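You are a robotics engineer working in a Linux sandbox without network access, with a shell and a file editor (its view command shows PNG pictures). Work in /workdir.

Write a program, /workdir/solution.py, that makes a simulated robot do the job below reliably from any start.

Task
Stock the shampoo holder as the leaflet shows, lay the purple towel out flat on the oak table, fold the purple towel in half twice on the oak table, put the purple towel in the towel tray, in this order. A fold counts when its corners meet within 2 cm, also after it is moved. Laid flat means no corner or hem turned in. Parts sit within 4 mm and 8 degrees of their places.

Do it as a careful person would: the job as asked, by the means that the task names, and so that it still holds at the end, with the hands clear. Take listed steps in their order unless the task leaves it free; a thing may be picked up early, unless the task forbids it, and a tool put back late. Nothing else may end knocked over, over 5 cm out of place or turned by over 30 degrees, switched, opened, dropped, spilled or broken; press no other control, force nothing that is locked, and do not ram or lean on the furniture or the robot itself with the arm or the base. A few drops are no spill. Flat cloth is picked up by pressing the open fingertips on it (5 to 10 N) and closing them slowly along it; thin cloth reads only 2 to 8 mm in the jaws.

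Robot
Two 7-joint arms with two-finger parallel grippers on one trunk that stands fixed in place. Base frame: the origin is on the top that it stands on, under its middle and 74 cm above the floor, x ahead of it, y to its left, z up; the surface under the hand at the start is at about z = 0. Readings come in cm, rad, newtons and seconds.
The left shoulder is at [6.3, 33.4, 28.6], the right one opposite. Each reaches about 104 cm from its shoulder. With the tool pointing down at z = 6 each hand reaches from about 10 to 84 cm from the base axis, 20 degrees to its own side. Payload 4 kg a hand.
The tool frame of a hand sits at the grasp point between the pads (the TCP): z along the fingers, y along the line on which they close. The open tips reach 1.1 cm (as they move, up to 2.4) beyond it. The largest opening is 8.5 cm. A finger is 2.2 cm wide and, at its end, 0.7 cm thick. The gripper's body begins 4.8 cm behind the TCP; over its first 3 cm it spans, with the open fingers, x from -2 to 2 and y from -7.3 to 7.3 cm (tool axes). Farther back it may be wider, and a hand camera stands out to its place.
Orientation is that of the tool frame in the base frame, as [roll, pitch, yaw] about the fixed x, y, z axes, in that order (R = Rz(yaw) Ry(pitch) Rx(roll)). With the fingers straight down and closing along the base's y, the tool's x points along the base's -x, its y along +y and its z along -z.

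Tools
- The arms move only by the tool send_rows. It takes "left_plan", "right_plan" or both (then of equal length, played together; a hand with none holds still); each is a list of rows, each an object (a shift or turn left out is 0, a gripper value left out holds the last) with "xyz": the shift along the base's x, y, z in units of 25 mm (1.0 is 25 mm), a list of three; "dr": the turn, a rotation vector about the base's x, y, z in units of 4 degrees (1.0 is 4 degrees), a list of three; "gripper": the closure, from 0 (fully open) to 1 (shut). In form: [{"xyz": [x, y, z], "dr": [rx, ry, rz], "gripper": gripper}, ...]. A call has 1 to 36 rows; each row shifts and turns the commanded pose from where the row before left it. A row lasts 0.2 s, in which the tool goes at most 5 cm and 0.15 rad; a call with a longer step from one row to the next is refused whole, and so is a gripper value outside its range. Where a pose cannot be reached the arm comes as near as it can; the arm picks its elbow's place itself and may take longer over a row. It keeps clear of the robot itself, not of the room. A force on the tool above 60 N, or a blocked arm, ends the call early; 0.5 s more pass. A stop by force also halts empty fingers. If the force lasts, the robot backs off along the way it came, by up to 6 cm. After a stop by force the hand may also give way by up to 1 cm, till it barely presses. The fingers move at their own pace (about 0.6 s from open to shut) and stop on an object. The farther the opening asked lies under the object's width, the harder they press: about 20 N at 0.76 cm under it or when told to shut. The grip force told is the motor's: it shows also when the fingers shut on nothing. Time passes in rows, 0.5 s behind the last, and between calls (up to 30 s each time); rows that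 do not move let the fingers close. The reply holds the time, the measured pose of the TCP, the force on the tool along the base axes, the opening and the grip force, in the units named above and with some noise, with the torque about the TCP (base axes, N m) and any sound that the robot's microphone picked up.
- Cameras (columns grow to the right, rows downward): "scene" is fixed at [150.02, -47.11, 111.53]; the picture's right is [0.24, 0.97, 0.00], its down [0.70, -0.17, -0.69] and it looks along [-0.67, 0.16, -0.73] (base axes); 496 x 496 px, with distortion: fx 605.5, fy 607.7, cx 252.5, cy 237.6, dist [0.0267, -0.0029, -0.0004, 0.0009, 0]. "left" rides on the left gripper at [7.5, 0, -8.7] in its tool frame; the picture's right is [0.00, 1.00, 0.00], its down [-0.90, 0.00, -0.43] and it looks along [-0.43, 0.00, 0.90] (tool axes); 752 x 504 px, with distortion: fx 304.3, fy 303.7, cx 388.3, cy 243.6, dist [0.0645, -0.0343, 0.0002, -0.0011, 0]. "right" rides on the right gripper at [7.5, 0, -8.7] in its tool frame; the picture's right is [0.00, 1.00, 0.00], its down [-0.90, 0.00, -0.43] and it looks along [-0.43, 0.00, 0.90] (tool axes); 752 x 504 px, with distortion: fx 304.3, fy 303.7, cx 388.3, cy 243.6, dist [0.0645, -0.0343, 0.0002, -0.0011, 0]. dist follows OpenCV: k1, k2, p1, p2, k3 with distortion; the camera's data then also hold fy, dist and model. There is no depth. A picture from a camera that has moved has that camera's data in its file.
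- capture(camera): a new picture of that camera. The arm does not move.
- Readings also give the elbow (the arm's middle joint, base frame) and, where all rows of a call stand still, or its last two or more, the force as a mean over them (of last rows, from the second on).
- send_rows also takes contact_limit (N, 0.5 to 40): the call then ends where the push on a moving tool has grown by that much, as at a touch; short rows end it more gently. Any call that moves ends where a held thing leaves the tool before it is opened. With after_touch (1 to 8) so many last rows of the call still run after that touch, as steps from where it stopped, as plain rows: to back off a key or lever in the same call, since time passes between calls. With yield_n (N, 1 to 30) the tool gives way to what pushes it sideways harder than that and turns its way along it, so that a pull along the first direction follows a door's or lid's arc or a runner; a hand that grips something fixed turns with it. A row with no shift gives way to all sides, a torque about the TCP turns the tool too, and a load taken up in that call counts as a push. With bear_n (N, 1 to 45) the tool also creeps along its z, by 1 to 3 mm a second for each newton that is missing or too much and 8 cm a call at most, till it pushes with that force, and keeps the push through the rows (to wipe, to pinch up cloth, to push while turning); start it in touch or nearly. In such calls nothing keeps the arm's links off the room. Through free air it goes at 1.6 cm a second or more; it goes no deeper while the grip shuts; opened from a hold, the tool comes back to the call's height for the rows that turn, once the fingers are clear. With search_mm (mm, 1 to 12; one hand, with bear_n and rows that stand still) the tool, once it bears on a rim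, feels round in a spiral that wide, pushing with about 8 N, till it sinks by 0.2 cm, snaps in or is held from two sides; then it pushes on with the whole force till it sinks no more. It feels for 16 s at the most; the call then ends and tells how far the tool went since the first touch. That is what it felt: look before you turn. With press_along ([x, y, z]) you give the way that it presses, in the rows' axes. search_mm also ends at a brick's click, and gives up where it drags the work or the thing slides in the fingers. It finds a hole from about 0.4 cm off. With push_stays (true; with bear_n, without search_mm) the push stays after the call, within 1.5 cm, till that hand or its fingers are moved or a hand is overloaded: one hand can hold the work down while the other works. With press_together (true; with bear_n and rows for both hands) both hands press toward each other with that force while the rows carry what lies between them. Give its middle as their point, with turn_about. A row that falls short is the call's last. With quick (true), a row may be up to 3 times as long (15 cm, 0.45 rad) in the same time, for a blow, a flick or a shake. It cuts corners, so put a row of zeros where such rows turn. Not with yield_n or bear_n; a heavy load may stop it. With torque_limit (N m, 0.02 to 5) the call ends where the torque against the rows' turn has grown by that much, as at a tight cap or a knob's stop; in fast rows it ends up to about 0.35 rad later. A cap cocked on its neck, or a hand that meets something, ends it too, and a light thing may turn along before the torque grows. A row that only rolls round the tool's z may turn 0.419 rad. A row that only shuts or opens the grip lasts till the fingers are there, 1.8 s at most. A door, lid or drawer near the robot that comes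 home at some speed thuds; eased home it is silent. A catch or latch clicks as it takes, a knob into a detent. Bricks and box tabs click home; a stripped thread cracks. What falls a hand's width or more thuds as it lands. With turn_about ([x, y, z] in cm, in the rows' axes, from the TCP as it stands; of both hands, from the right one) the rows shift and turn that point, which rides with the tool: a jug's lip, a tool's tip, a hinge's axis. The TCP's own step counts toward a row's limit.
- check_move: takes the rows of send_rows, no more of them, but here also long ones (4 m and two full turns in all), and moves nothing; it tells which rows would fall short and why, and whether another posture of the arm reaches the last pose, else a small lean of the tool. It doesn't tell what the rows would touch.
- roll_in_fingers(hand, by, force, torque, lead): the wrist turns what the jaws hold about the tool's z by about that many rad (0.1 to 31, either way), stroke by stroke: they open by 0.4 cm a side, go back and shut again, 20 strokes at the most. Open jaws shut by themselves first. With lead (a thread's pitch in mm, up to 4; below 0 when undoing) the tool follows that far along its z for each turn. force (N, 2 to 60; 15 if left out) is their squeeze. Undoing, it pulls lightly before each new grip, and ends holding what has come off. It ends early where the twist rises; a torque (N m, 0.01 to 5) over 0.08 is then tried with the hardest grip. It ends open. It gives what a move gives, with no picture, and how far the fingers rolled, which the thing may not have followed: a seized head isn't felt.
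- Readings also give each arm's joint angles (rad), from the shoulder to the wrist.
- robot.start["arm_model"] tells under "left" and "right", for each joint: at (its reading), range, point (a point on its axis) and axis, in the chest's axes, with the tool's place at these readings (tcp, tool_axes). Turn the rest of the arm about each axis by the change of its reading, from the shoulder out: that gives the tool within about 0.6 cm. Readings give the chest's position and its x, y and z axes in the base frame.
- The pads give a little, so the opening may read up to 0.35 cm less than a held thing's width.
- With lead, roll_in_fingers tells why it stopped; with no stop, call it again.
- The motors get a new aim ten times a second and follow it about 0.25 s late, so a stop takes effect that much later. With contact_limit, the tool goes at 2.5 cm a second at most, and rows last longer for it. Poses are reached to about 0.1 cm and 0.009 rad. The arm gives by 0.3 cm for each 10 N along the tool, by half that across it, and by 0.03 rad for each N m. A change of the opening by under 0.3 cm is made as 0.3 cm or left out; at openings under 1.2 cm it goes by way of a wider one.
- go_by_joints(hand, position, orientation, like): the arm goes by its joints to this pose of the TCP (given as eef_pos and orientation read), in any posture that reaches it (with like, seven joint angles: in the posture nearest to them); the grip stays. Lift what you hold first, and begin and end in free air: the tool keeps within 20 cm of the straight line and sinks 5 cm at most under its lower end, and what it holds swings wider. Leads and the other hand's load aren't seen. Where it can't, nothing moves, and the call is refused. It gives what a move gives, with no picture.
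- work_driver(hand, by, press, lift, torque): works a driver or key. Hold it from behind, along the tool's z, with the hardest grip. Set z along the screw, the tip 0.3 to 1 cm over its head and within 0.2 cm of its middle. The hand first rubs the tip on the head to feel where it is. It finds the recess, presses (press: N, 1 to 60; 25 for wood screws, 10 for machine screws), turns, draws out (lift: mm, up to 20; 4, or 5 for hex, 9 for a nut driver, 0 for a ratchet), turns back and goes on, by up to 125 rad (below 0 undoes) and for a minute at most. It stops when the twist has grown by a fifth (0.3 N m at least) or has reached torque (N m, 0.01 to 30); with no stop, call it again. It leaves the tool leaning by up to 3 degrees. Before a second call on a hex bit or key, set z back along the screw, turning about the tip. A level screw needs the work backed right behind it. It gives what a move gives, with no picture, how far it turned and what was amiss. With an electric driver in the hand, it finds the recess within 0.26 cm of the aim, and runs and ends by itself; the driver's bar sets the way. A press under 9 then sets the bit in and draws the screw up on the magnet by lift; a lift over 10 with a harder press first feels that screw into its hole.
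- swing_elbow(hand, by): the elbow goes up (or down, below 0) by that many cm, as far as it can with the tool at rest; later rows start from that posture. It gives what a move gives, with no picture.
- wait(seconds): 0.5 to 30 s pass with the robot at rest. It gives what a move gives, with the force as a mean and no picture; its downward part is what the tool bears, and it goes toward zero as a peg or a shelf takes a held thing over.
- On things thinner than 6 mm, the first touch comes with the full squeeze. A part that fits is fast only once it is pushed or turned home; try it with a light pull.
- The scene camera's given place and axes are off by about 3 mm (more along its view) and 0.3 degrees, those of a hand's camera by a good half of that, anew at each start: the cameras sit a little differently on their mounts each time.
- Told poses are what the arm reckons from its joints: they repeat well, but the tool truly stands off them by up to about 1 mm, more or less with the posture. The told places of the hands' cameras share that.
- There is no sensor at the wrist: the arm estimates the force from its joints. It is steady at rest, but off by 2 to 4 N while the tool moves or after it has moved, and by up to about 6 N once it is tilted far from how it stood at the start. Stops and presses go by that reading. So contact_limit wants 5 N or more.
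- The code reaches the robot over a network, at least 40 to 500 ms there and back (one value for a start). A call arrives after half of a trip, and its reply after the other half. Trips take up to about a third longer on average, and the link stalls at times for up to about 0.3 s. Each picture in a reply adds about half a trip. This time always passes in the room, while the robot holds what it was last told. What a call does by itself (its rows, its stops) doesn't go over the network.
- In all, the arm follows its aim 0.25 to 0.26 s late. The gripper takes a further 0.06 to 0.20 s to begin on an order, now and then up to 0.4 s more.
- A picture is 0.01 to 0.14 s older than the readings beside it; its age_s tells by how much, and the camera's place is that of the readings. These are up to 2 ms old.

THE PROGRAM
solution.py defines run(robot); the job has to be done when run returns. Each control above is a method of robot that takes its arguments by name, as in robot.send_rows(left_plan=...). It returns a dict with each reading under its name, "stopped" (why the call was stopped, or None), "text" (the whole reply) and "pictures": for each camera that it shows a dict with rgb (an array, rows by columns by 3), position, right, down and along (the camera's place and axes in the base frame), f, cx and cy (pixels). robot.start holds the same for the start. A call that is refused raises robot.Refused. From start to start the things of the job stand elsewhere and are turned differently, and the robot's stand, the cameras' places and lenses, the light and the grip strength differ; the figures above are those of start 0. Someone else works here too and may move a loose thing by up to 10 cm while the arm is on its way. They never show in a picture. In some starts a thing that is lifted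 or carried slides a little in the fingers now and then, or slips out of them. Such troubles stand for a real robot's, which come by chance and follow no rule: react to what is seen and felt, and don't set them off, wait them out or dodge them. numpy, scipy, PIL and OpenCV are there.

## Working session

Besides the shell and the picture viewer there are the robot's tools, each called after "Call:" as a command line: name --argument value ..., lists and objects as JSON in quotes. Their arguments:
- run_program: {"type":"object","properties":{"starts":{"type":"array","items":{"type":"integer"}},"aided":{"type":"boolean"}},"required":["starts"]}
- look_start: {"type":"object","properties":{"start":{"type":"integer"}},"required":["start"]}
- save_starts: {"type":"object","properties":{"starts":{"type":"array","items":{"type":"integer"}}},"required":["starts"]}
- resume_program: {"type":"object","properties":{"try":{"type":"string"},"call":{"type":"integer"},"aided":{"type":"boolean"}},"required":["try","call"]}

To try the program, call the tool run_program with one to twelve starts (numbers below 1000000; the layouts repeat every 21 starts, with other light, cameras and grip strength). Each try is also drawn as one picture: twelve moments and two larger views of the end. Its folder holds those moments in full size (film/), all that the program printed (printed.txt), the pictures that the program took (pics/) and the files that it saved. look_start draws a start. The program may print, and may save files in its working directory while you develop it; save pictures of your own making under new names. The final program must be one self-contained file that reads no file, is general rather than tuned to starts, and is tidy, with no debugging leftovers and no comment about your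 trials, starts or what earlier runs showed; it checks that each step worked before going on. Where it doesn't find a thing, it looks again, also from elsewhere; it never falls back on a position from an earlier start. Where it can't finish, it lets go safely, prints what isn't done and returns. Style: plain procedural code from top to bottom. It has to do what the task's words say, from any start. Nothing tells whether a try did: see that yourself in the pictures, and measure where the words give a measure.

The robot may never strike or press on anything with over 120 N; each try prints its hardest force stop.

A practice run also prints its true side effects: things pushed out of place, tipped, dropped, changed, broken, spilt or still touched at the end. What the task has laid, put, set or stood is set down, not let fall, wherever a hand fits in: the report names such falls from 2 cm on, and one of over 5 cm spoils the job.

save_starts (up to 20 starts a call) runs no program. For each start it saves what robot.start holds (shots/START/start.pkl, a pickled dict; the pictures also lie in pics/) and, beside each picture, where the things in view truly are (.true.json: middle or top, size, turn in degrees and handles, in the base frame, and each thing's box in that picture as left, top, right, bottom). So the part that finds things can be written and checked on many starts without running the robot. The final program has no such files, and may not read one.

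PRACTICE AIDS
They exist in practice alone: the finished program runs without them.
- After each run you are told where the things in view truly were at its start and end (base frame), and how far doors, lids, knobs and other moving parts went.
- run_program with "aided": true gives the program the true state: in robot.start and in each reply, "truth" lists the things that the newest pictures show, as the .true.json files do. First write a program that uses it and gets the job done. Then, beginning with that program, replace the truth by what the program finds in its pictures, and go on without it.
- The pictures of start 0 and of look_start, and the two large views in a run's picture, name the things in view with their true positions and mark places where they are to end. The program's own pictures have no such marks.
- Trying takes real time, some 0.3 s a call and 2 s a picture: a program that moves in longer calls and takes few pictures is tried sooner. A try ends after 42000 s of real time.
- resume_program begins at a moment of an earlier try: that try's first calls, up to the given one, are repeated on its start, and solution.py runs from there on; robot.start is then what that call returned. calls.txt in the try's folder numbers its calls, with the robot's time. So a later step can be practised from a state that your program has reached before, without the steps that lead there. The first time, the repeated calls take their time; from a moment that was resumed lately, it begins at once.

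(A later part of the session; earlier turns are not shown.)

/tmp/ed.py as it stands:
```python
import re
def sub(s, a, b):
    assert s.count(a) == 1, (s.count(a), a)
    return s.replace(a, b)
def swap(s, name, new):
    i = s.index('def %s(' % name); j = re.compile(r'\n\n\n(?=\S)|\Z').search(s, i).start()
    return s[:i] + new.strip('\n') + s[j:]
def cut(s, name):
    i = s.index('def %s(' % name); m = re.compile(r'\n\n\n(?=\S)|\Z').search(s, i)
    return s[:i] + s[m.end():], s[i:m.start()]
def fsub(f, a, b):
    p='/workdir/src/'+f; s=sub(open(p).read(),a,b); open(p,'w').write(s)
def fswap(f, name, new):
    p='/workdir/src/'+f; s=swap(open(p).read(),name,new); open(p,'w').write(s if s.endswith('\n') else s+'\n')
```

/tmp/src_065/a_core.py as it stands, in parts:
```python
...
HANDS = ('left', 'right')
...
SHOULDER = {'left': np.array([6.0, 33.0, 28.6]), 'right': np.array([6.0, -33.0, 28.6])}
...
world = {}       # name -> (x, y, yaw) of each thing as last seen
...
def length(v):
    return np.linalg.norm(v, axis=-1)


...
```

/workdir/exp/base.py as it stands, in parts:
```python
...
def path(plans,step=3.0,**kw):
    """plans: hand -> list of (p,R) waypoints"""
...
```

```bash
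cd /workdir; cat src/e_fold.py src/e_main.py src/z_dev.py
```

```text
# ---------------------------------------------------------------- folding it and putting it away

RUMPLED, FLAT, HALVED, QUARTERED, IN_TRAY = range(5)
FOLDED = np.array([22.0, 13.2])
GOOD_GAP = 1.3
ARC = np.linspace(0, np.pi, 9)
# Where a folded-over edge is laid, from its goal along the towel's ways, since the cloth rolls on when it is let go:
# for the first fold at the open end and at the other end, and for the second fold. Then the steps that this should leave.
OFFSETS = np.array([(0.9, -2.8), (0.9, -3.55), (-4.95, 0.35)])
STAGGER = np.array([(0.7, -0.25), (-1.1, 0.25), (-1.15, 0.05)])
# The fingertips' way down into the tray, from its middle along the towel's ways; the towel that hangs from them.
LAY = np.array([(-1, -1.9, 22), (0, -1.7, 15), (10, 1.3, 9), (14, 2.7, 6.5), (16, 3.4, 6), (15, 3.1, 4.6)])
HANGING = np.array([(0, 0, 2.4, drop, radius) for drop, radius in ((3, 6.0), (7, 6.5), (11, 5.5))])
# For a deep and a light stroke: the height of the fingertips, and how far each layer goes along with them.
STROKE_HEIGHTS = (1.5, 2.2)
FOLLOW = np.array([(0, 0.42, 0.62, 0.78), (0, 0.16, 0.32, 0.78)])


def offsets_for(ways):
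    """The offsets for folding toward this corner of the towel's place, as corrected so far."""
    axis = direction(world['spread'][2])
    return state.setdefault(('offsets', ways[0] @ axis > 0, ways[1] @ normal(axis) > 0), OFFSETS.copy())


def fold_options(edge, inward, goal, style, apex, rise):
    """The two ways round in which a hand can take an edge and bring it over to a point in an arc."""
    start, shares = held_point(edge, inward, style), (1 - np.cos(ARC)) / 4 + ARC / (2 * np.pi)
    tips = (start + np.outer(shares, at_height(goal, rise) - start) + np.outer(apex * np.sin(ARC), UP))[1:]
    return [((edge, inward, heading, style), tips, [heading] * len(tips), 0.0)
            for heading in bearing(inward) + np.array([1, -1]) * np.pi / 2]


def plan_first_fold(corners):
    """Brings one long edge over onto the other, with a hand at each end; also gives the ways to the open end and side."""
    plans = []
    for first, second, third, fourth in (corners, np.roll(corners, 2, 0)):
        along, onto = unit(second - first), unit(third - fourth)
        ends = ((first + INSET * along, fourth + INSET * onto), (second - INSET * along, third - INSET * onto))
        after, way = min((min(plan_second_fold(*pair, normal(onto))[0], 100), way) for pair, way in (((fourth, third), 1), ((third, fourth), -1)))
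        ways = np.array([way * onto, normal(onto)])
        offsets = (offsets_for(ways)[:2] @ ways)[::-way]
        cost, grips, routes = plan_hands({hand: fold_options(edge, normal(along), goal + offset, NIP, 9.0, 1.15)
                                          for hand, (edge, goal), offset in zip(hands_for(first, second), ends, offsets)})
        plans.append((cost + 0.5 * after, grips, routes, ways))
    return cheapest(plans)


def plan_second_fold(corner, goal, side):
    """Brings one end over onto the other, given their open corners, such that the result can be carried to the tray."""
    ways = np.array([unit(goal - corner), side])
    edge, onto = np.array([corner, goal + offsets_for(ways)[2] @ ways]) - 5.6 * side
    cost, grips, routes = cheapest(plan_hands({hand: fold_options(edge, ways[0], onto, WIDE_NIP, 15.0, 2.1)}) for hand in HANDS)
    return cost + min(plan_carry(goal, ways)[0], 200), grips, routes


def plan_carry(corner, ways):
    """Pinches a ridge beside the open corner, so that all layers are held there, and trails the towel along the tray."""
    edge, tray, plans = corner - 3.2 * ways[1], world['tray'], []
    start = held_point(edge, -ways[0], RIDGE)[:2]
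    for along in (direction(tray[2] + np.pi / 2), direction(tray[2] - np.pi / 2)):
        swing = bearing(along) - bearing(ways[0])
        laid = ways @ turned(swing * UP)[:2, :2].T
        tips = [at_height(start + shift @ ways, z) for *shift, z in ((-1, 0, 5), (-5, -1.5, 13), (-8, -2.5, 22))]
        tips += [at_height(tray[:2] + shift @ laid, z) for *shift, z in LAY]
        options = [((edge, -ways[0], heading, RIDGE), tips, [heading] * 3 + [heading + swing] * len(LAY), 0.0)
                   for heading in bearing(ways[0]) + np.array([1, -1]) * np.pi / 2]
        cost, grips, routes = cheapest(plan_hands({hand: options}) for hand in HANDS)
        plans.append((cost + min(plan_tug(tray[:2] + (1.0, 0.5) @ laid, along)[0], 100), grips, routes, laid))
    return cheapest(plans)


def plan_tug(edge, inward):
    """Draws the folded end back along the tray, which pulls the ridge out of all layers."""
    start = held_point(edge, inward, TUG)[:2]
    tips = [at_height(start - shift * inward, 1.3) for shift in (1.0, (start - world['tray'][:2]) @ inward + 9.2)]
    options = [((edge, inward, heading, TUG), tips, [heading] * 2, 0.0) for heading in bearing(inward) + np.array([1, -1]) * np.pi / 2]
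    return cheapest(plan_hands({hand: options}) for hand in HANDS)


def bring_over(grips, routes):
    """Lifts an edge, checks that no layer of it stays behind, and lays it over, still holding it."""
    take_towel(grips, routes)
    carry_towel({hand: poses[1:3] for hand, poses in routes.items()})
    for hand, (edge, inward, _, _) in grips.items():
        strip = edge + np.array([across * inward + along * normal(inward) for across in (0.7, 1.2, 1.7) for along in (-1, 0, 1)])
        purple, seen = sample(look(hand), 'purple', at_height(strip, 0.4))
        log('   left behind', r1((purple * seen).mean(), 2), r1(seen.mean(), 2), opening(hand), tt())
        if (purple * seen).mean() > 0.5:
            carry_towel({hand: [poses[1], (poses[0][0] + 0.8 * UP, poses[0][1])] for hand, poses in routes.items()})
            release_towel(list(grips), 6.0)
            raise Trouble('a layer was left behind')
    carry_towel({hand: poses[3:] for hand, poses in routes.items()})


def overshoot(hand, across):
    """How far a held edge will pass the one below it when let go, going by the width from that one to the crease."""
    (position, rotation), steps = pose(hand), np.arange(-15, 10, 0.05)
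    along = unit(pose(other(hand))[0] - position)
    starts = position + fingertip(0.5) * rotation[:, 2] + np.outer(np.arange(-0.5, 2, 0.2), along)
    purple = sample(look(hand), 'purple', at_height(starts[:, None, :2] + np.outer(steps, across), 1.0))[0] > 0.5
    widths = [np.ptp(steps[line]) if line.any() else 0.0 for line in ndimage.binary_opening(purple, np.ones((1, 9)))]
    log('   widths', hand, r1(np.percentile(widths, 75), 2), r1(widths[::2], 2))
    return TOWEL[1] - 0.7 - 2 * np.percentile(widths, 75)


def fold_once(outline):
    """Lays one long edge over, and does so again in a shorter or longer arc till the crease lies in the middle."""
    _, grips, routes, ways = plan_first_fold(flat_corners(outline))
    log('plan F1', r1(_))
    bring_over(grips, routes)
    hands = sorted(HANDS, key=lambda hand: -grips[hand][0] @ ways[0])
    wanted, cuts = (STAGGER + offsets_for(ways) - OFFSETS)[:2, 1], np.zeros(2)
    outward, arcs = np.outer(np.sin(ARC), UP) - np.outer(np.cos(ARC), at_height(ways[1], 0.0)), routes
    for _ in range(4):
        errors = np.array([overshoot(hand, ways[1]) for hand in hands]) - wanted
        log('   OVER', r1(errors + wanted, 2), 'wanted', r1(wanted, 2), 'cuts', r1(cuts, 2), tt())
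        if not 0.7 < abs(errors).max() < 5.5:
            break
        cuts, back = np.clip(cuts + errors, -1.5, 4.0), {hand: arcs[hand][7:4:-1] for hand in hands}
        arcs = {hand: [(position - cut * way, rotation) for (position, rotation), way in zip(routes[hand], outward)]
                for hand, cut in zip(hands, cuts)}
        carry_towel({hand: back[hand] + arcs[hand][3:] for hand in hands})
    release_towel(hands, 5.5)
    state['ways'] = ways


def fold_again(outline):
    ways = state['ways']
    cost, grips, routes = plan_second_fold(corner_of(outline, ways * [[-1], [1]]), corner_of(outline, ways), ways[1])
    log('plan F2', r1(cost))
    bring_over(grips, routes)
    release_towel(list(grips), 6.5)
    note_towel(world['towel'] + np.r_[TOWEL[0] / 4 * ways[0], 0], FOLDED)


def fair_gap():
    """The widest measured gap between corners that is let pass; the margin shrinks each time the towel is begun anew."""
    return min(1.5 + 0.04 * state['beginnings'], 1.8)


def folds_meet(outline, fresh):
    """Whether the corners meet on the table. How fresh folds have come out corrects the offsets for the next ones."""
    corners, doubt = measure_corners(corner_of(outline, state['ways']), state['ways'])
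    if fresh:
        lowest, second, third, top = corners
        steps = [second - lowest, (top - third) * (1, -1), (top[0] - second[0], corners[2:, 1].max() - corners[:2, 1].max())]
        offsets = offsets_for(state['ways'])
        offsets[:] = np.clip(offsets - 0.5 * np.clip(steps - STAGGER, -1.6, 1.6), OFFSETS - 1.5, OFFSETS + 1.5)
        log('offsets', r1(offsets - OFFSETS, 2))
    return widest_gap(corners) + doubt <= min(fair_gap() + 0.2, 1.9)


def unfold(outline):
    """Takes the top layer alone by its corner and trails the towel out, to begin anew."""
    tip = (1.0, 0, corner_of(outline, state['ways']), -state['ways'])
    log('UNFOLD')
    state['beginnings'] += 1
    lay_by_one(*cheapest(plan_drag(tip, outline, hand, way, PEEL) for hand in HANDS for way in (1, -1))[1:])


def locate_tray():
    """Notes where the tray stands now, looking the whole table over if it is not near to where it was."""
    for _ in range(3):
        view = look_over(world['tray'], world['tray'][2])
        place, quality = fit_place([view], 'thing', world['tray'], at_height(rectangle(TRAY), 2.2), 3.0, 0.6)
        log('tray', r1(world['tray'], 2), r1(place, 2), r1(quality, 2), tr('towel tray'))
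        if quality > 0.8:
            return note('tray', place)
        find_tray(tour(0.15))


def carry_to_tray(outline):
    """Lays the towel along the tray with its open end over the rim, where the ridge can fall open without folding in."""
    cost, grips, routes, ways = plan_carry(corner_of(outline, state['ways']), state['ways'])
    log('plan carry', r1(cost), r1(ways, 2))
    take_towel(grips, routes)
    (hand, poses), = routes.items()
    carry_towel({hand: poses[1:4]}, 1.5)
    travel(hand, poses[4], load=HANGING, ignore=['towel'], step=2.5)
    carry_towel({hand: poses[5:8]}, 1.2)
    carry_towel({hand: poses[8:]}, 0.6)
    release_towel([hand], OPEN)
    state['ways'] = ways
    note_towel(np.r_[world['tray'][:2] + 7 * ways[0], bearing(ways[0])], FOLDED)


def along_tray():
    """The tray's long axis, pointing toward the towel's open end."""
    along = direction(world['tray'][2] + np.pi / 2)
    return along * np.sign(along @ state['ways'][0])


def overhangs(outline):
    return ((outline - world['tray'][:2]) @ along_tray()).max() > TRAY[1] / 2 - 0.8


def tug_into_tray(outline):
    along = along_tray()
    cost, grips, routes = plan_tug(rim_point(outline, world['towel'][:2], -along), along)
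    log('plan tug', r1(cost))
    take_towel(grips, routes)
    carry_towel({hand: poses[1:] for hand, poses in routes.items()}, 0.8)
    release_towel(list(grips), 6.0)
    note_towel(np.r_[world['tray'][:2], bearing(along)], FOLDED)


def stroke(corner, ways, shift, height):
    """Slides the upper layers of the towel in the tray along its ways, with two fingertips and the hand as upright as it can be."""
    width, start = 5.0, corner - (6.0, 6.0) @ ways
    tips = np.array([at_height(start + share * shift @ ways, z) for share, z in ((0, 8), (0, height), (1, height), (1, 8))])
    rotations = (turned((bearing(ways[1]) + np.array([[1], [-1]]) * np.pi / 2) * UP)[:, None] @ LEANED).reshape(-1, 3, 3)
    positions = at_tip(tips[:, None], rotations, width)
    leaning = np.tile(length(LEANS) + 30 * LEANS[:, 1] ** 2, 2)
    gaps = np.array([room(hand, (positions, rotations), width).min(0) for hand in HANDS])
    side, best = np.unravel_index(np.argmin(0.3 * tightness(gaps) + leaning), gaps.shape)
    hand, poses = HANDS[side], [(position, rotations[best]) for position in positions[:, best]]
    log('STROKE', r1(shift), height, hand, r1(LEANS[best % len(LEANS)]), r1(gaps[side, best]), r1(ways, 3), tt())
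    if gaps[side, best] < -0.3:
        raise Trouble('the towel cannot be reached where it lies')
    park(other(hand))
    travel(hand, poses[0], width)
    if not move({hand: poses[1:]}, 0.6):
        move({hand: [(pose(hand)[0] + 5 * UP, poses[0][1])]})
        raise Trouble('the hand met something')
    log('   stroked', tt())


def settle_in_tray(outline):
    """Strokes the layers till their corners meet well; tells whether the towel then lies in the tray as it should."""
    shifts = np.stack(np.meshgrid(*[np.arange(-8, 9) * 0.35] * 4), -1).reshape(-1, 2, 2)
    locate_tray()
    for spare in range(6, -1, -1):
        if stage_of(outline, IN_TRAY) != IN_TRAY or within(world['tray'], TRAY, outline).min() < -0.6:
            return False
        ways = own_ways(state['ways'])
        corner = corner_of(outline, ways)
        corners, doubt = measure_corners(corner, ways)
        gap, gaps = widest_gap(corners) + doubt, widest_gap(corners + FOLLOW.T @ shifts) + doubt
        best = np.argmin(np.maximum(gaps, 0.95) + 0.08 * length(shifts).sum(1))
        if gap <= GOOD_GAP or not spare or gaps[best] > min(gap - 0.15, 2.0):
            return gap <= fair_gap()
        for shift, height in zip(shifts[best], STROKE_HEIGHTS):
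            if shift.any():
                stroke(corner, ways, shift, height)
        outline = observe_towel(1.9)


def folded_size(outline):
    """The length along two lines near the sides, and the width along two lines near the ends."""
    place, size = box_of(outline)
    sizes = []
    for way, offset in ((direction(place[2]), size[1] / 2 - 2.5), (normal(direction(place[2])), size[0] / 2 - 2.5)):
        origins = [place[:2] + side * offset * normal(way) for side in (1, -1)]
        sizes.append([length(rim_point(outline, origin, way) - rim_point(outline, origin, -way)) for origin in origins])
    return np.array(sizes)


def stage_of(outline, before):
    """How far the towel has come, from its outline and the stage at which it last was."""
    sizes = folded_size(outline)
    log('sizes', r1(sizes, 2), r1(area(outline) / box_of(outline)[1].prod(), 3), 'tray', r1(within(world['tray'], TRAY, outline).min(), 2))
    if before >= QUARTERED and within(world['tray'], TRAY, world['towel']) > 0 and (abs(box_of(outline)[1] - FOLDED) < (6.0, 4.0)).all():
        return IN_TRAY
    if before >= HALVED and (abs(sizes.T - FOLDED) < (2.5, 2.0)).all():
        return QUARTERED
    if before in (FLAT, HALVED) and (abs(sizes.T - (TOWEL[0], FOLDED[1])) < (2.5, 1.5)).all():
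        return HALVED
    return RUMPLED if flat_corners(outline) is None else FLAT


def put_towel_away():
    """Lays the towel flat, folds it twice and puts it in the tray, going by what each look shows."""
    choose_spread()
    state.update(lays=[], shares=[], beginnings=0)
    stage, rounds = RUMPLED, 0
    for _ in range(160):
        try:
            outline = observe_towel((0.4, 0.9, 1.4, 1.9, 1.9)[stage])
            before, stage = stage, stage_of(outline, stage)
            log('STAGE', stage)
            rounds = rounds + 1 if stage == before else 1
            if stage >= HALVED:
                state.update(ways=own_ways(state['ways']), lays=[world['towel'][None, :2]] * 3, shares=[])
            if stage == RUMPLED or rounds > 6:
                stage = RUMPLED
                open_further(outline)
            elif stage == FLAT:
                fold_once(outline)
            elif stage == HALVED:
                fold_again(outline)
            elif stage == QUARTERED and folds_meet(outline, before == HALVED):
                locate_tray()
                carry_to_tray(outline)
            elif stage == IN_TRAY and overhangs(outline) and rounds < 4:
                tug_into_tray(outline)
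            elif stage == IN_TRAY and settle_in_tray(outline):
                return
            else:
                stage = RUMPLED
                unfold(outline)
        except Trouble as trouble:
            log('TROUBLE', trouble)
            with suppress(Trouble):
                set_towel_down()
            draw_back()
    raise Trouble('the towel would not go as planned')

# ---------------------------------------------------------------- the job

def run(robot):
    state.update(robot=robot, reading=robot.start, setbacks=0)
    steps = [(survey, 'finding the things'),
             (stock_holder, 'stocking the shampoo holder'),
             (put_towel_away, 'laying out the purple towel, folding it twice and putting it in the tray'),
             (stock_holder, 'checking that the holder is still stocked')]
    try:
        while steps:
            steps[0][0]()
            steps.pop(0)
    except Trouble as trouble:
        print(f'Stopped, since {trouble}. Not done: ' + '; '.join(words for _, words in steps))
    draw_back()


# ---- development hooks
import builtins, pickle, time, traceback
_log = open('log.txt', 'a')
import collections
TRUTH = collections.defaultdict(lambda: collections.defaultdict(lambda: None))
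def log(*a):
    builtins.print(f"[{state.get('reading', {}).get('clock', 0):.0f}]", *a, file=_log); _log.flush()
def r1(v, n=1): return np.round(np.array(v, float), n).tolist()
_call = call
def call(control, **arguments):
    r = _call(control, **arguments)
    state['calls'] = state.get('calls', 0) + 1
    for t in r.get('truth') or []: TRUTH[t['name']] = t
    if control != 'check_move':
        for l in r['text'].split('\n'):
            k = l.split(':')[0]
            if not (k in ('clock', 'chest position', 'chest axes', 'taken', 'stops so far', 'hardest press of base, trunk or arm so far') or k.split('_', 1)[-1] in ('eef_pos', 'orientation', 'force', 'torque', 'width', 'finger_force', 'joint angles', 'elbow', 'mean force') or 'joints allow' in k or control == 'capture'):
                log('   >', state['calls'], l[:200])
    return r
TN = {'shampoo bottle': 'small shampoo bottle', 'rinse bottle': 'small rinse bottle', 'tonic bottle': 'scalp tonic bottle', 'mask tub': 'small mask tub', 'scalp brush': 'scalp brush'}
def tr(name):
    t = TRUTH.get(TN.get(name, name), {})
    return [t.get('centre')] + [(k, v) for k, v in t.items() if k not in ('name', 'centre', 'box', 'size', 'yaw')]
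def true_seat(name):
    t = TRUTH.get('shampoo holder')
    return state.get('aided') and r1(placed(np.array([*t['centre'][:2], np.radians(t['yaw'])]), PARTS[name]['seat']), 2)
_digest = digest
def digest(camera, picture):
    v = _digest(camera, picture)
    state['shots'] = n = state.get('shots', 0) + 1
    keep = {k: picture[k] for k in picture if k != 'rgb'}
    pickle.dump(dict(keep, name=camera, png=cv2.imencode('.png', np.asarray(picture['rgb']))[1], truth={k: dict(v) for k, v in TRUTH.items()}, world=dict(world), blocks=dict(blocks), frames=dict(frames), stocked=set(stocked),
                     state={k: x for k, x in state.items() if k not in ('robot', 'reading')},
                     reading={k: x for k, x in state['reading'].items() if k not in ('pictures', 'truth')}), open(f'shot{n:03d}.pkl', 'wb'))
    log('   shot', n, camera, 'call', state.get('calls'))
    return v
def rel(hand, name):
    if not state.get('aided'): return None
    call('check_move', left_plan=[{}])
    P, R = pose(hand)
    return r1((np.array(TRUTH[TN[name]]['centre']) - P) @ R, 2), tr(name)
import collections
def tt():
    if not state.get('aided'): return None
    call('check_move', left_plan=[{}])
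    t = TRUTH['purple towel']; C = np.array(t['own_corners'])
    s = f"T {t['own_corners']} open {t['lies_open']} top {t['top_z']}"
    if t['lies_open'] < 0.56: s += ' gaps ' + ' '.join(f"{i}{j}:{length((C[i] - C[j])[:2]):.1f}" for i, j in ((0, 1), (3, 2), (0, 3), (1, 2), (0, 2), (1, 3)))
    return s
def log_corners(origin, axes, shots, corners, support):
    f = lambda x: ' '.join(f'{a:5.1f}' for a in x)
    s = f'EST {widest_gap(corners):.2f} u {f(corners[:, 0])} v {f(corners[:, 1])} support {support.min():.0f} shots {shots} all {r1(support, 0)}'
    C = None
    if state.get('aided'):
        tt(); C = (np.array(TRUTH['purple towel']['own_corners']) - origin) @ axes.T
        C = C[np.argsort(length(C[:, :2]))[:len(corners)]]; C = C[np.argsort(C[:, 2])]
        s += f'\n      TRU {widest_gap(C[:, :2]):.2f} u {f(C[:, 0])} v {f(C[:, 1])} z {f(C[:, 2] + origin[2])}'
    log('CORNERS', 'half' if len(corners) == 2 else 'tray' if origin[2] > 1.4 else 'table', '\n     ', s)
    pickle.dump(dict(origin=origin, axes=axes, shots=shots, est=corners, score=support.min(), true=C), open(f'corners{shots[-1]:03d}.pkl', 'wb'))


_run = run
def run(robot):
    state['aided'] = bool(robot.start.get('truth'))
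    for t in robot.start.get('truth') or []: TRUTH[t['name']] = t
    try: _run(robot); log('END', tt())
    except Exception: log(traceback.format_exc()); raise
```

```bash
cd /workdir; python3 - <<'E'
import sys; sys.path.insert(0,'/tmp')
from ed import *
fswap('c_stock.py','holder_hands','''
def holder_hands():
    """The hands that can look at the holder from all sides, the best placed one first."""
    away = {hand: length(world['holder'][:2] - SHOULDER[hand][:2]) - 15 * (('mount', hand) in state) for hand in HANDS}
    return [hand for hand in sorted(HANDS, key=away.get) if away[hand] <= max(min(away.values()), 68)]
''')
E
python3 seq.py 065 | sed 's/ g[0-9.]*//g; s/  | /|/g; s/TWO/2/g; s/one/1/g' | grep -v "^$" | cut -c1-900 | head -11; grep -h "TROUBLE" runs/065_*/log.txt | sed 's/^\[[0-9]*\] //; s/\[\[.*//' | sort | uniq -c; grep -h "END" runs/065_*/log.txt | sed 's/T \[\[.*open/open/'
```

```text
065_start212 !the right hand did not arrive [[|320 a0.29 1|360 a0.55 2|419 a0.64 2|481 a0.98 S1|532 a0.49 S2|558 a0.25 S3|625 a0.22 S4|653 a0.25 S4 !the towel is not in the fingers|697 a0.27 1|733 a0.28 1|765 a0.39 1|800 a0.52 2|856 a0.53 2|914 a0.52 2|986 a0.44 1|1020 a0.45 2|1086 a0.42 2|1147 a0.64 2|1200 a0.99 S1|1276 a0.53 1|1306 a0.45 2|1370 a0.97 S1|1422 a0.49 S2|1448 a0.25 S3|1515 a0.24 S4|1542 a0.24 S4|1586 a0.25 TIMEOUT 
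065_start214 !the rinse bottle slipped [[64.2, !the rinse bottle slipped [[64.0,|347 a0.29 1|385 a0.46 2|442 a0.40 2|504 a0.62 2|557 a0.43 1|609 a0.52 2|674 a1.00 S1|724 a0.50 S2|768 a0.25 S3|857 a0.39 1|902 a0.53 2|957 a1.01 2|1013 a1.00 S1|1071 a0.50 S2|1115 a0.25 S3|1206 a0.22 S4|1236 a0.25 S4|1290 a0.25|1348 a0.26 END AGAIN|1412 a0.26|1461 a0.55 2|1513 a0.66 2|1562 a0.90 2 TIMEOUT 
065_start216|262 a0.29 1|298 a0.55 2|364 a0.98 S1|418 a0.50 S2|443 a0.25 S3|504 a0.26 1|542 a0.23 1|575 a0.24 1|610 a0.27 1|643 a0.28 1|681 a0.30 1|712 a0.37 1|750 a0.44 2|802 a0.42 2|865 a0.67 2|926 a1.01 S1|1002 a0.49 S2|1028 a0.25 S3|1097 a0.45 !the towel is not where it was|1116 a0.45 2|1174 a0.53 !the towel is not in the fingers|1194 a0.52 2|1254 a0.38 1|1288 a0.35 1|1322 a0.60 2|1382 a0.78 2|1439 a1.01 S1|1506 a0.5 S2|1531 a0.25 S3 TIMEOUT 
065_start217|254 a0.30 1|302 a0.53 2|359 a0.63 2|422 a0.99 S1|491 a0.49 S2|535 a0.26 S3|641 a0.44 !the towel is not where it was|677 a0.44 !the towel is not where it was|693 a0.43 2|745 a0.75 2|806 a1.01 S1|848 a0.5 S2|892 a0.25 S3|981 a0.23 S4|1011 a0.25 S4|1077 a0.25|1138 a0.25 END AGAIN|1193 a0.25|1230 a0.35 1|1280 a0.43 2|1336 a0.72 2|1390 a1.01 S1|1444 a0.50 S2|1488 a0.25 S3|1578 a0.23 S4|1608 a0.26 S4|1698 a0.26|1762 a0.25 TIMEOUT 
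065_start218|283 a0.31 1|334 a0.54 2|403 a0.85 2|464 a1.00 S1|529 a0.49 S2|560 a0.25 S3|629 a0.37 1|666 a0.47 2|726 a0.58 2|790 a0.46 1|827 a0.44 2|885 a0.99 S1|970 a0.52 S2|996 a0.26 S3|1070 a0.38 1|1110 a0.43 2|1176 a0.55 2|1234 a0.99 S1|1299 a0.49 S2|1332 a0.25 S3|1406 a0.23 S4|1436 a0.24 S4|1498 a0.24|1548 a0.24 END AGAIN|1598 a0.24 TIMEOUT 
065_start221|303 a0.31 1|336 a0.48 2|386 a0.68 2|438 a1.01 S1|489 a0.49 S2|514 a0.25 S3|608 a0.23 S4|630 a0.25 S4|680 a0.25 END AGAIN|728 a0.25|761 a0.34 1|794 a0.50 2|842 a0.54 2|891 a1.01 S1|958 a0.52 S2|990 a0.26 S3|1061 a0.42 2|1112 a0.98 2|1168 a0.99 2|1215 a0.96 2|1263 a0.99 S1|1316 a0.49 S2|1342 a0.25 S3|1430 a0.23 S4|1453 a0.25 S4|1509 a0.26|1567 a0.25 END AGAIN|1607 a0.25 TIMEOUT 
065_start222|240 a0.29 1|285 a0.51 2|334 a0.70 2|386 a1.00 S1|433 a0.49 S2|457 a0.25 S3|520 a0.22 S4|544 a0.24 S4|591 a0.25|650 a0.23 1|678 a0.31 1|706 a0.38 1|737 a0.37 1|766 a0.44 2|818 a0.59 2|870 a0.59 2|921 a0.41 1|950 a0.54 1|983 a0.50 2|1033 a0.70 2|1085 a1.01 S1|1140 a0.50 S2|1164 a0.25 S3|1224 a0.22 S4|1244 a0.24 S4|1281 a0.24 !the left hand did not arrive Non END AGAIN|1343 a0.24|1376 a0.38 1|1407 a0.51 2|1456 a0.59 2|1507 a0.59 2|1559 a0.40 1|1589 a0.36 1 TIMEOUT 
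065_start223 !the mask tub is not in the finge|319 a0.30 1|353 a0.48 2|406 a0.60 2|465 a0.92 2|531 a0.98 S1|575 a0.50 S2|599 a0.25 S3|659 a0.42 2|717 a0.38 1|750 a0.43 2|807 a0.79 2|861 a1.01 S1|919 a0.49 S2|944 a0.25 S3|1003 a0.37 1|1038 a0.48 !the towel is not where it was|1048 a0.48 !the towel is not where it was|1057 a0.48 2|1111 a0.71 2|1169 a1.00 S1|1220 a0.49 S2|1246 a0.25 S3|1309 a0.21 S4|1338 a0.24 S4|1383 a0.25|1426 a0.25|1470 a0.25|1519 a0.24|1570 a0.25|1620 a0.25 END AGAIN|1667 a0.25 TIMEOUT 
065_start226 !the right hand did not arrive [[|328 a0.29 1|378 a0.38 1|430 a0.49 2|476 a0.64 2|528 a0.65 2|579 a0.64 1|627 a0.39 1|674 a0.41 2|720 a0.48 2|766 a0.59 2|813 a0.92 2|866 a0.99 S1|924 a0.50 S2|964 a0.25 S3|1057 a0.23 S4|1085 a0.26 S4|1154 a0.42 2|1206 a0.63 2|1252 a0.48 2|1302 a0.54 1|1348 a0.52 2|1398 a0.66 2|1446 a0.99 S1|1500 a0.50 S2|1551 a0.25 S3|1644 a0.23 S4|1674 a0.25 S4|1736 a0.25|1798 a0.25 TIMEOUT 
065_start227|299 a0.30 1|329 a0.52 2|385 a0.84 2|432 a1.01 S1|478 a0.5 S2|507 a0.25 S3|574 a0.41 2|623 a0.59 2|672 a0.67 2|722 a0.89 2|771 a1.02 S1|835 a0.50 S2|866 a0.25 S3|943 a0.23 S4|973 a0.25 S4|1032 a0.25|1088 a0.25|1155 a0.26|1215 a0.26 END AGAIN|1272 a0.26|1303 a0.39 1|1332 a0.50 2|1378 a0.51 2|1427 a0.98 2|1481 a1.01 S1|1522 a0.50 S2|1546 a0.25 S3|1623 a0.23 S4|1651 a0.25 S4|1708 a0.26|1763 a0.25 TIMEOUT 
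065_start229 !the holder was not seen well Non !the holder was not seen well Non !the holder was not seen well Non !the holder was not seen well Non !the holder was not seen well Non !the right hand did not arrive [[|568 a0.29 1|602 a0.49 !the towel is not in the fingers|654 a0.49 2|714 a0.65 2|771 a0.41 2|838 a0.74 1|873 a0.53 2|929 a0.81 2|986 a0.99 S1|1047 a0.49 S2|1072 a0.25 S3|1136 a0.34 1|1168 a0.45 2|1220 a0.62 2|1280 a0.56 2|1337 a0.38 1 !the towel is not in the fingers|1356 a0.39 1|1388 a0.44 2|1445 a0.68 2|1498 a0.62 1|1530 a0.47 2|1587 a0.58 2 TIMEOUT 
     28 TROUBLE no viewpoint is within reach None
      5 TROUBLE the holder was not seen well None
      1 TROUBLE the left hand did not arrive None
      1 TROUBLE the mask tub is not in the fingers 
      4 TROUBLE the right hand did not arrive 
      2 TROUBLE the rinse bottle slipped 
      4 TROUBLE the towel is not in the fingers
      5 TROUBLE the towel is not where it was
[1406] END open 0.27 top 4.1 gaps 01:2.2 32:1.3 03:0.1 12:1.1 02:1.2 13:2.2
[1187] END open 0.26 top 3.7 gaps 01:0.7 32:0.5 03:0.1 12:0.4 02:0.5 13:0.8
[1594] END open 0.26 top 4.1 gaps 01:0.8 32:0.8 03:0.4 12:0.5 02:0.4 13:1.2
[726] END open 0.26 top 3.7 gaps 01:0.5 32:1.0 03:0.7 12:0.2 02:0.6 13:0.8
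[1587] END open 0.26 top 3.6 gaps 01:0.9 32:0.8 03:0.4 12:0.5 02:0.7 13:1.1
[1339] END open 0.26 top 3.7 gaps 01:0.7 32:0.8 03:0.8 12:0.4 02:0.3 13:1.0
[1664] END open 0.25 top 4.3 gaps 01:1.2 32:1.3 03:1.1 12:1.4 02:0.5 13:0.1
[1265] END open 0.27 top 3.9 gaps 01:0.7 32:1.2 03:0.9 12:0.3 02:1.0 13:0.9
[605] END open 0.3 top 6.0 gaps 01:8.9 32:25.3 03:20.5 12:1.1 02:8.2 13:26.4
```

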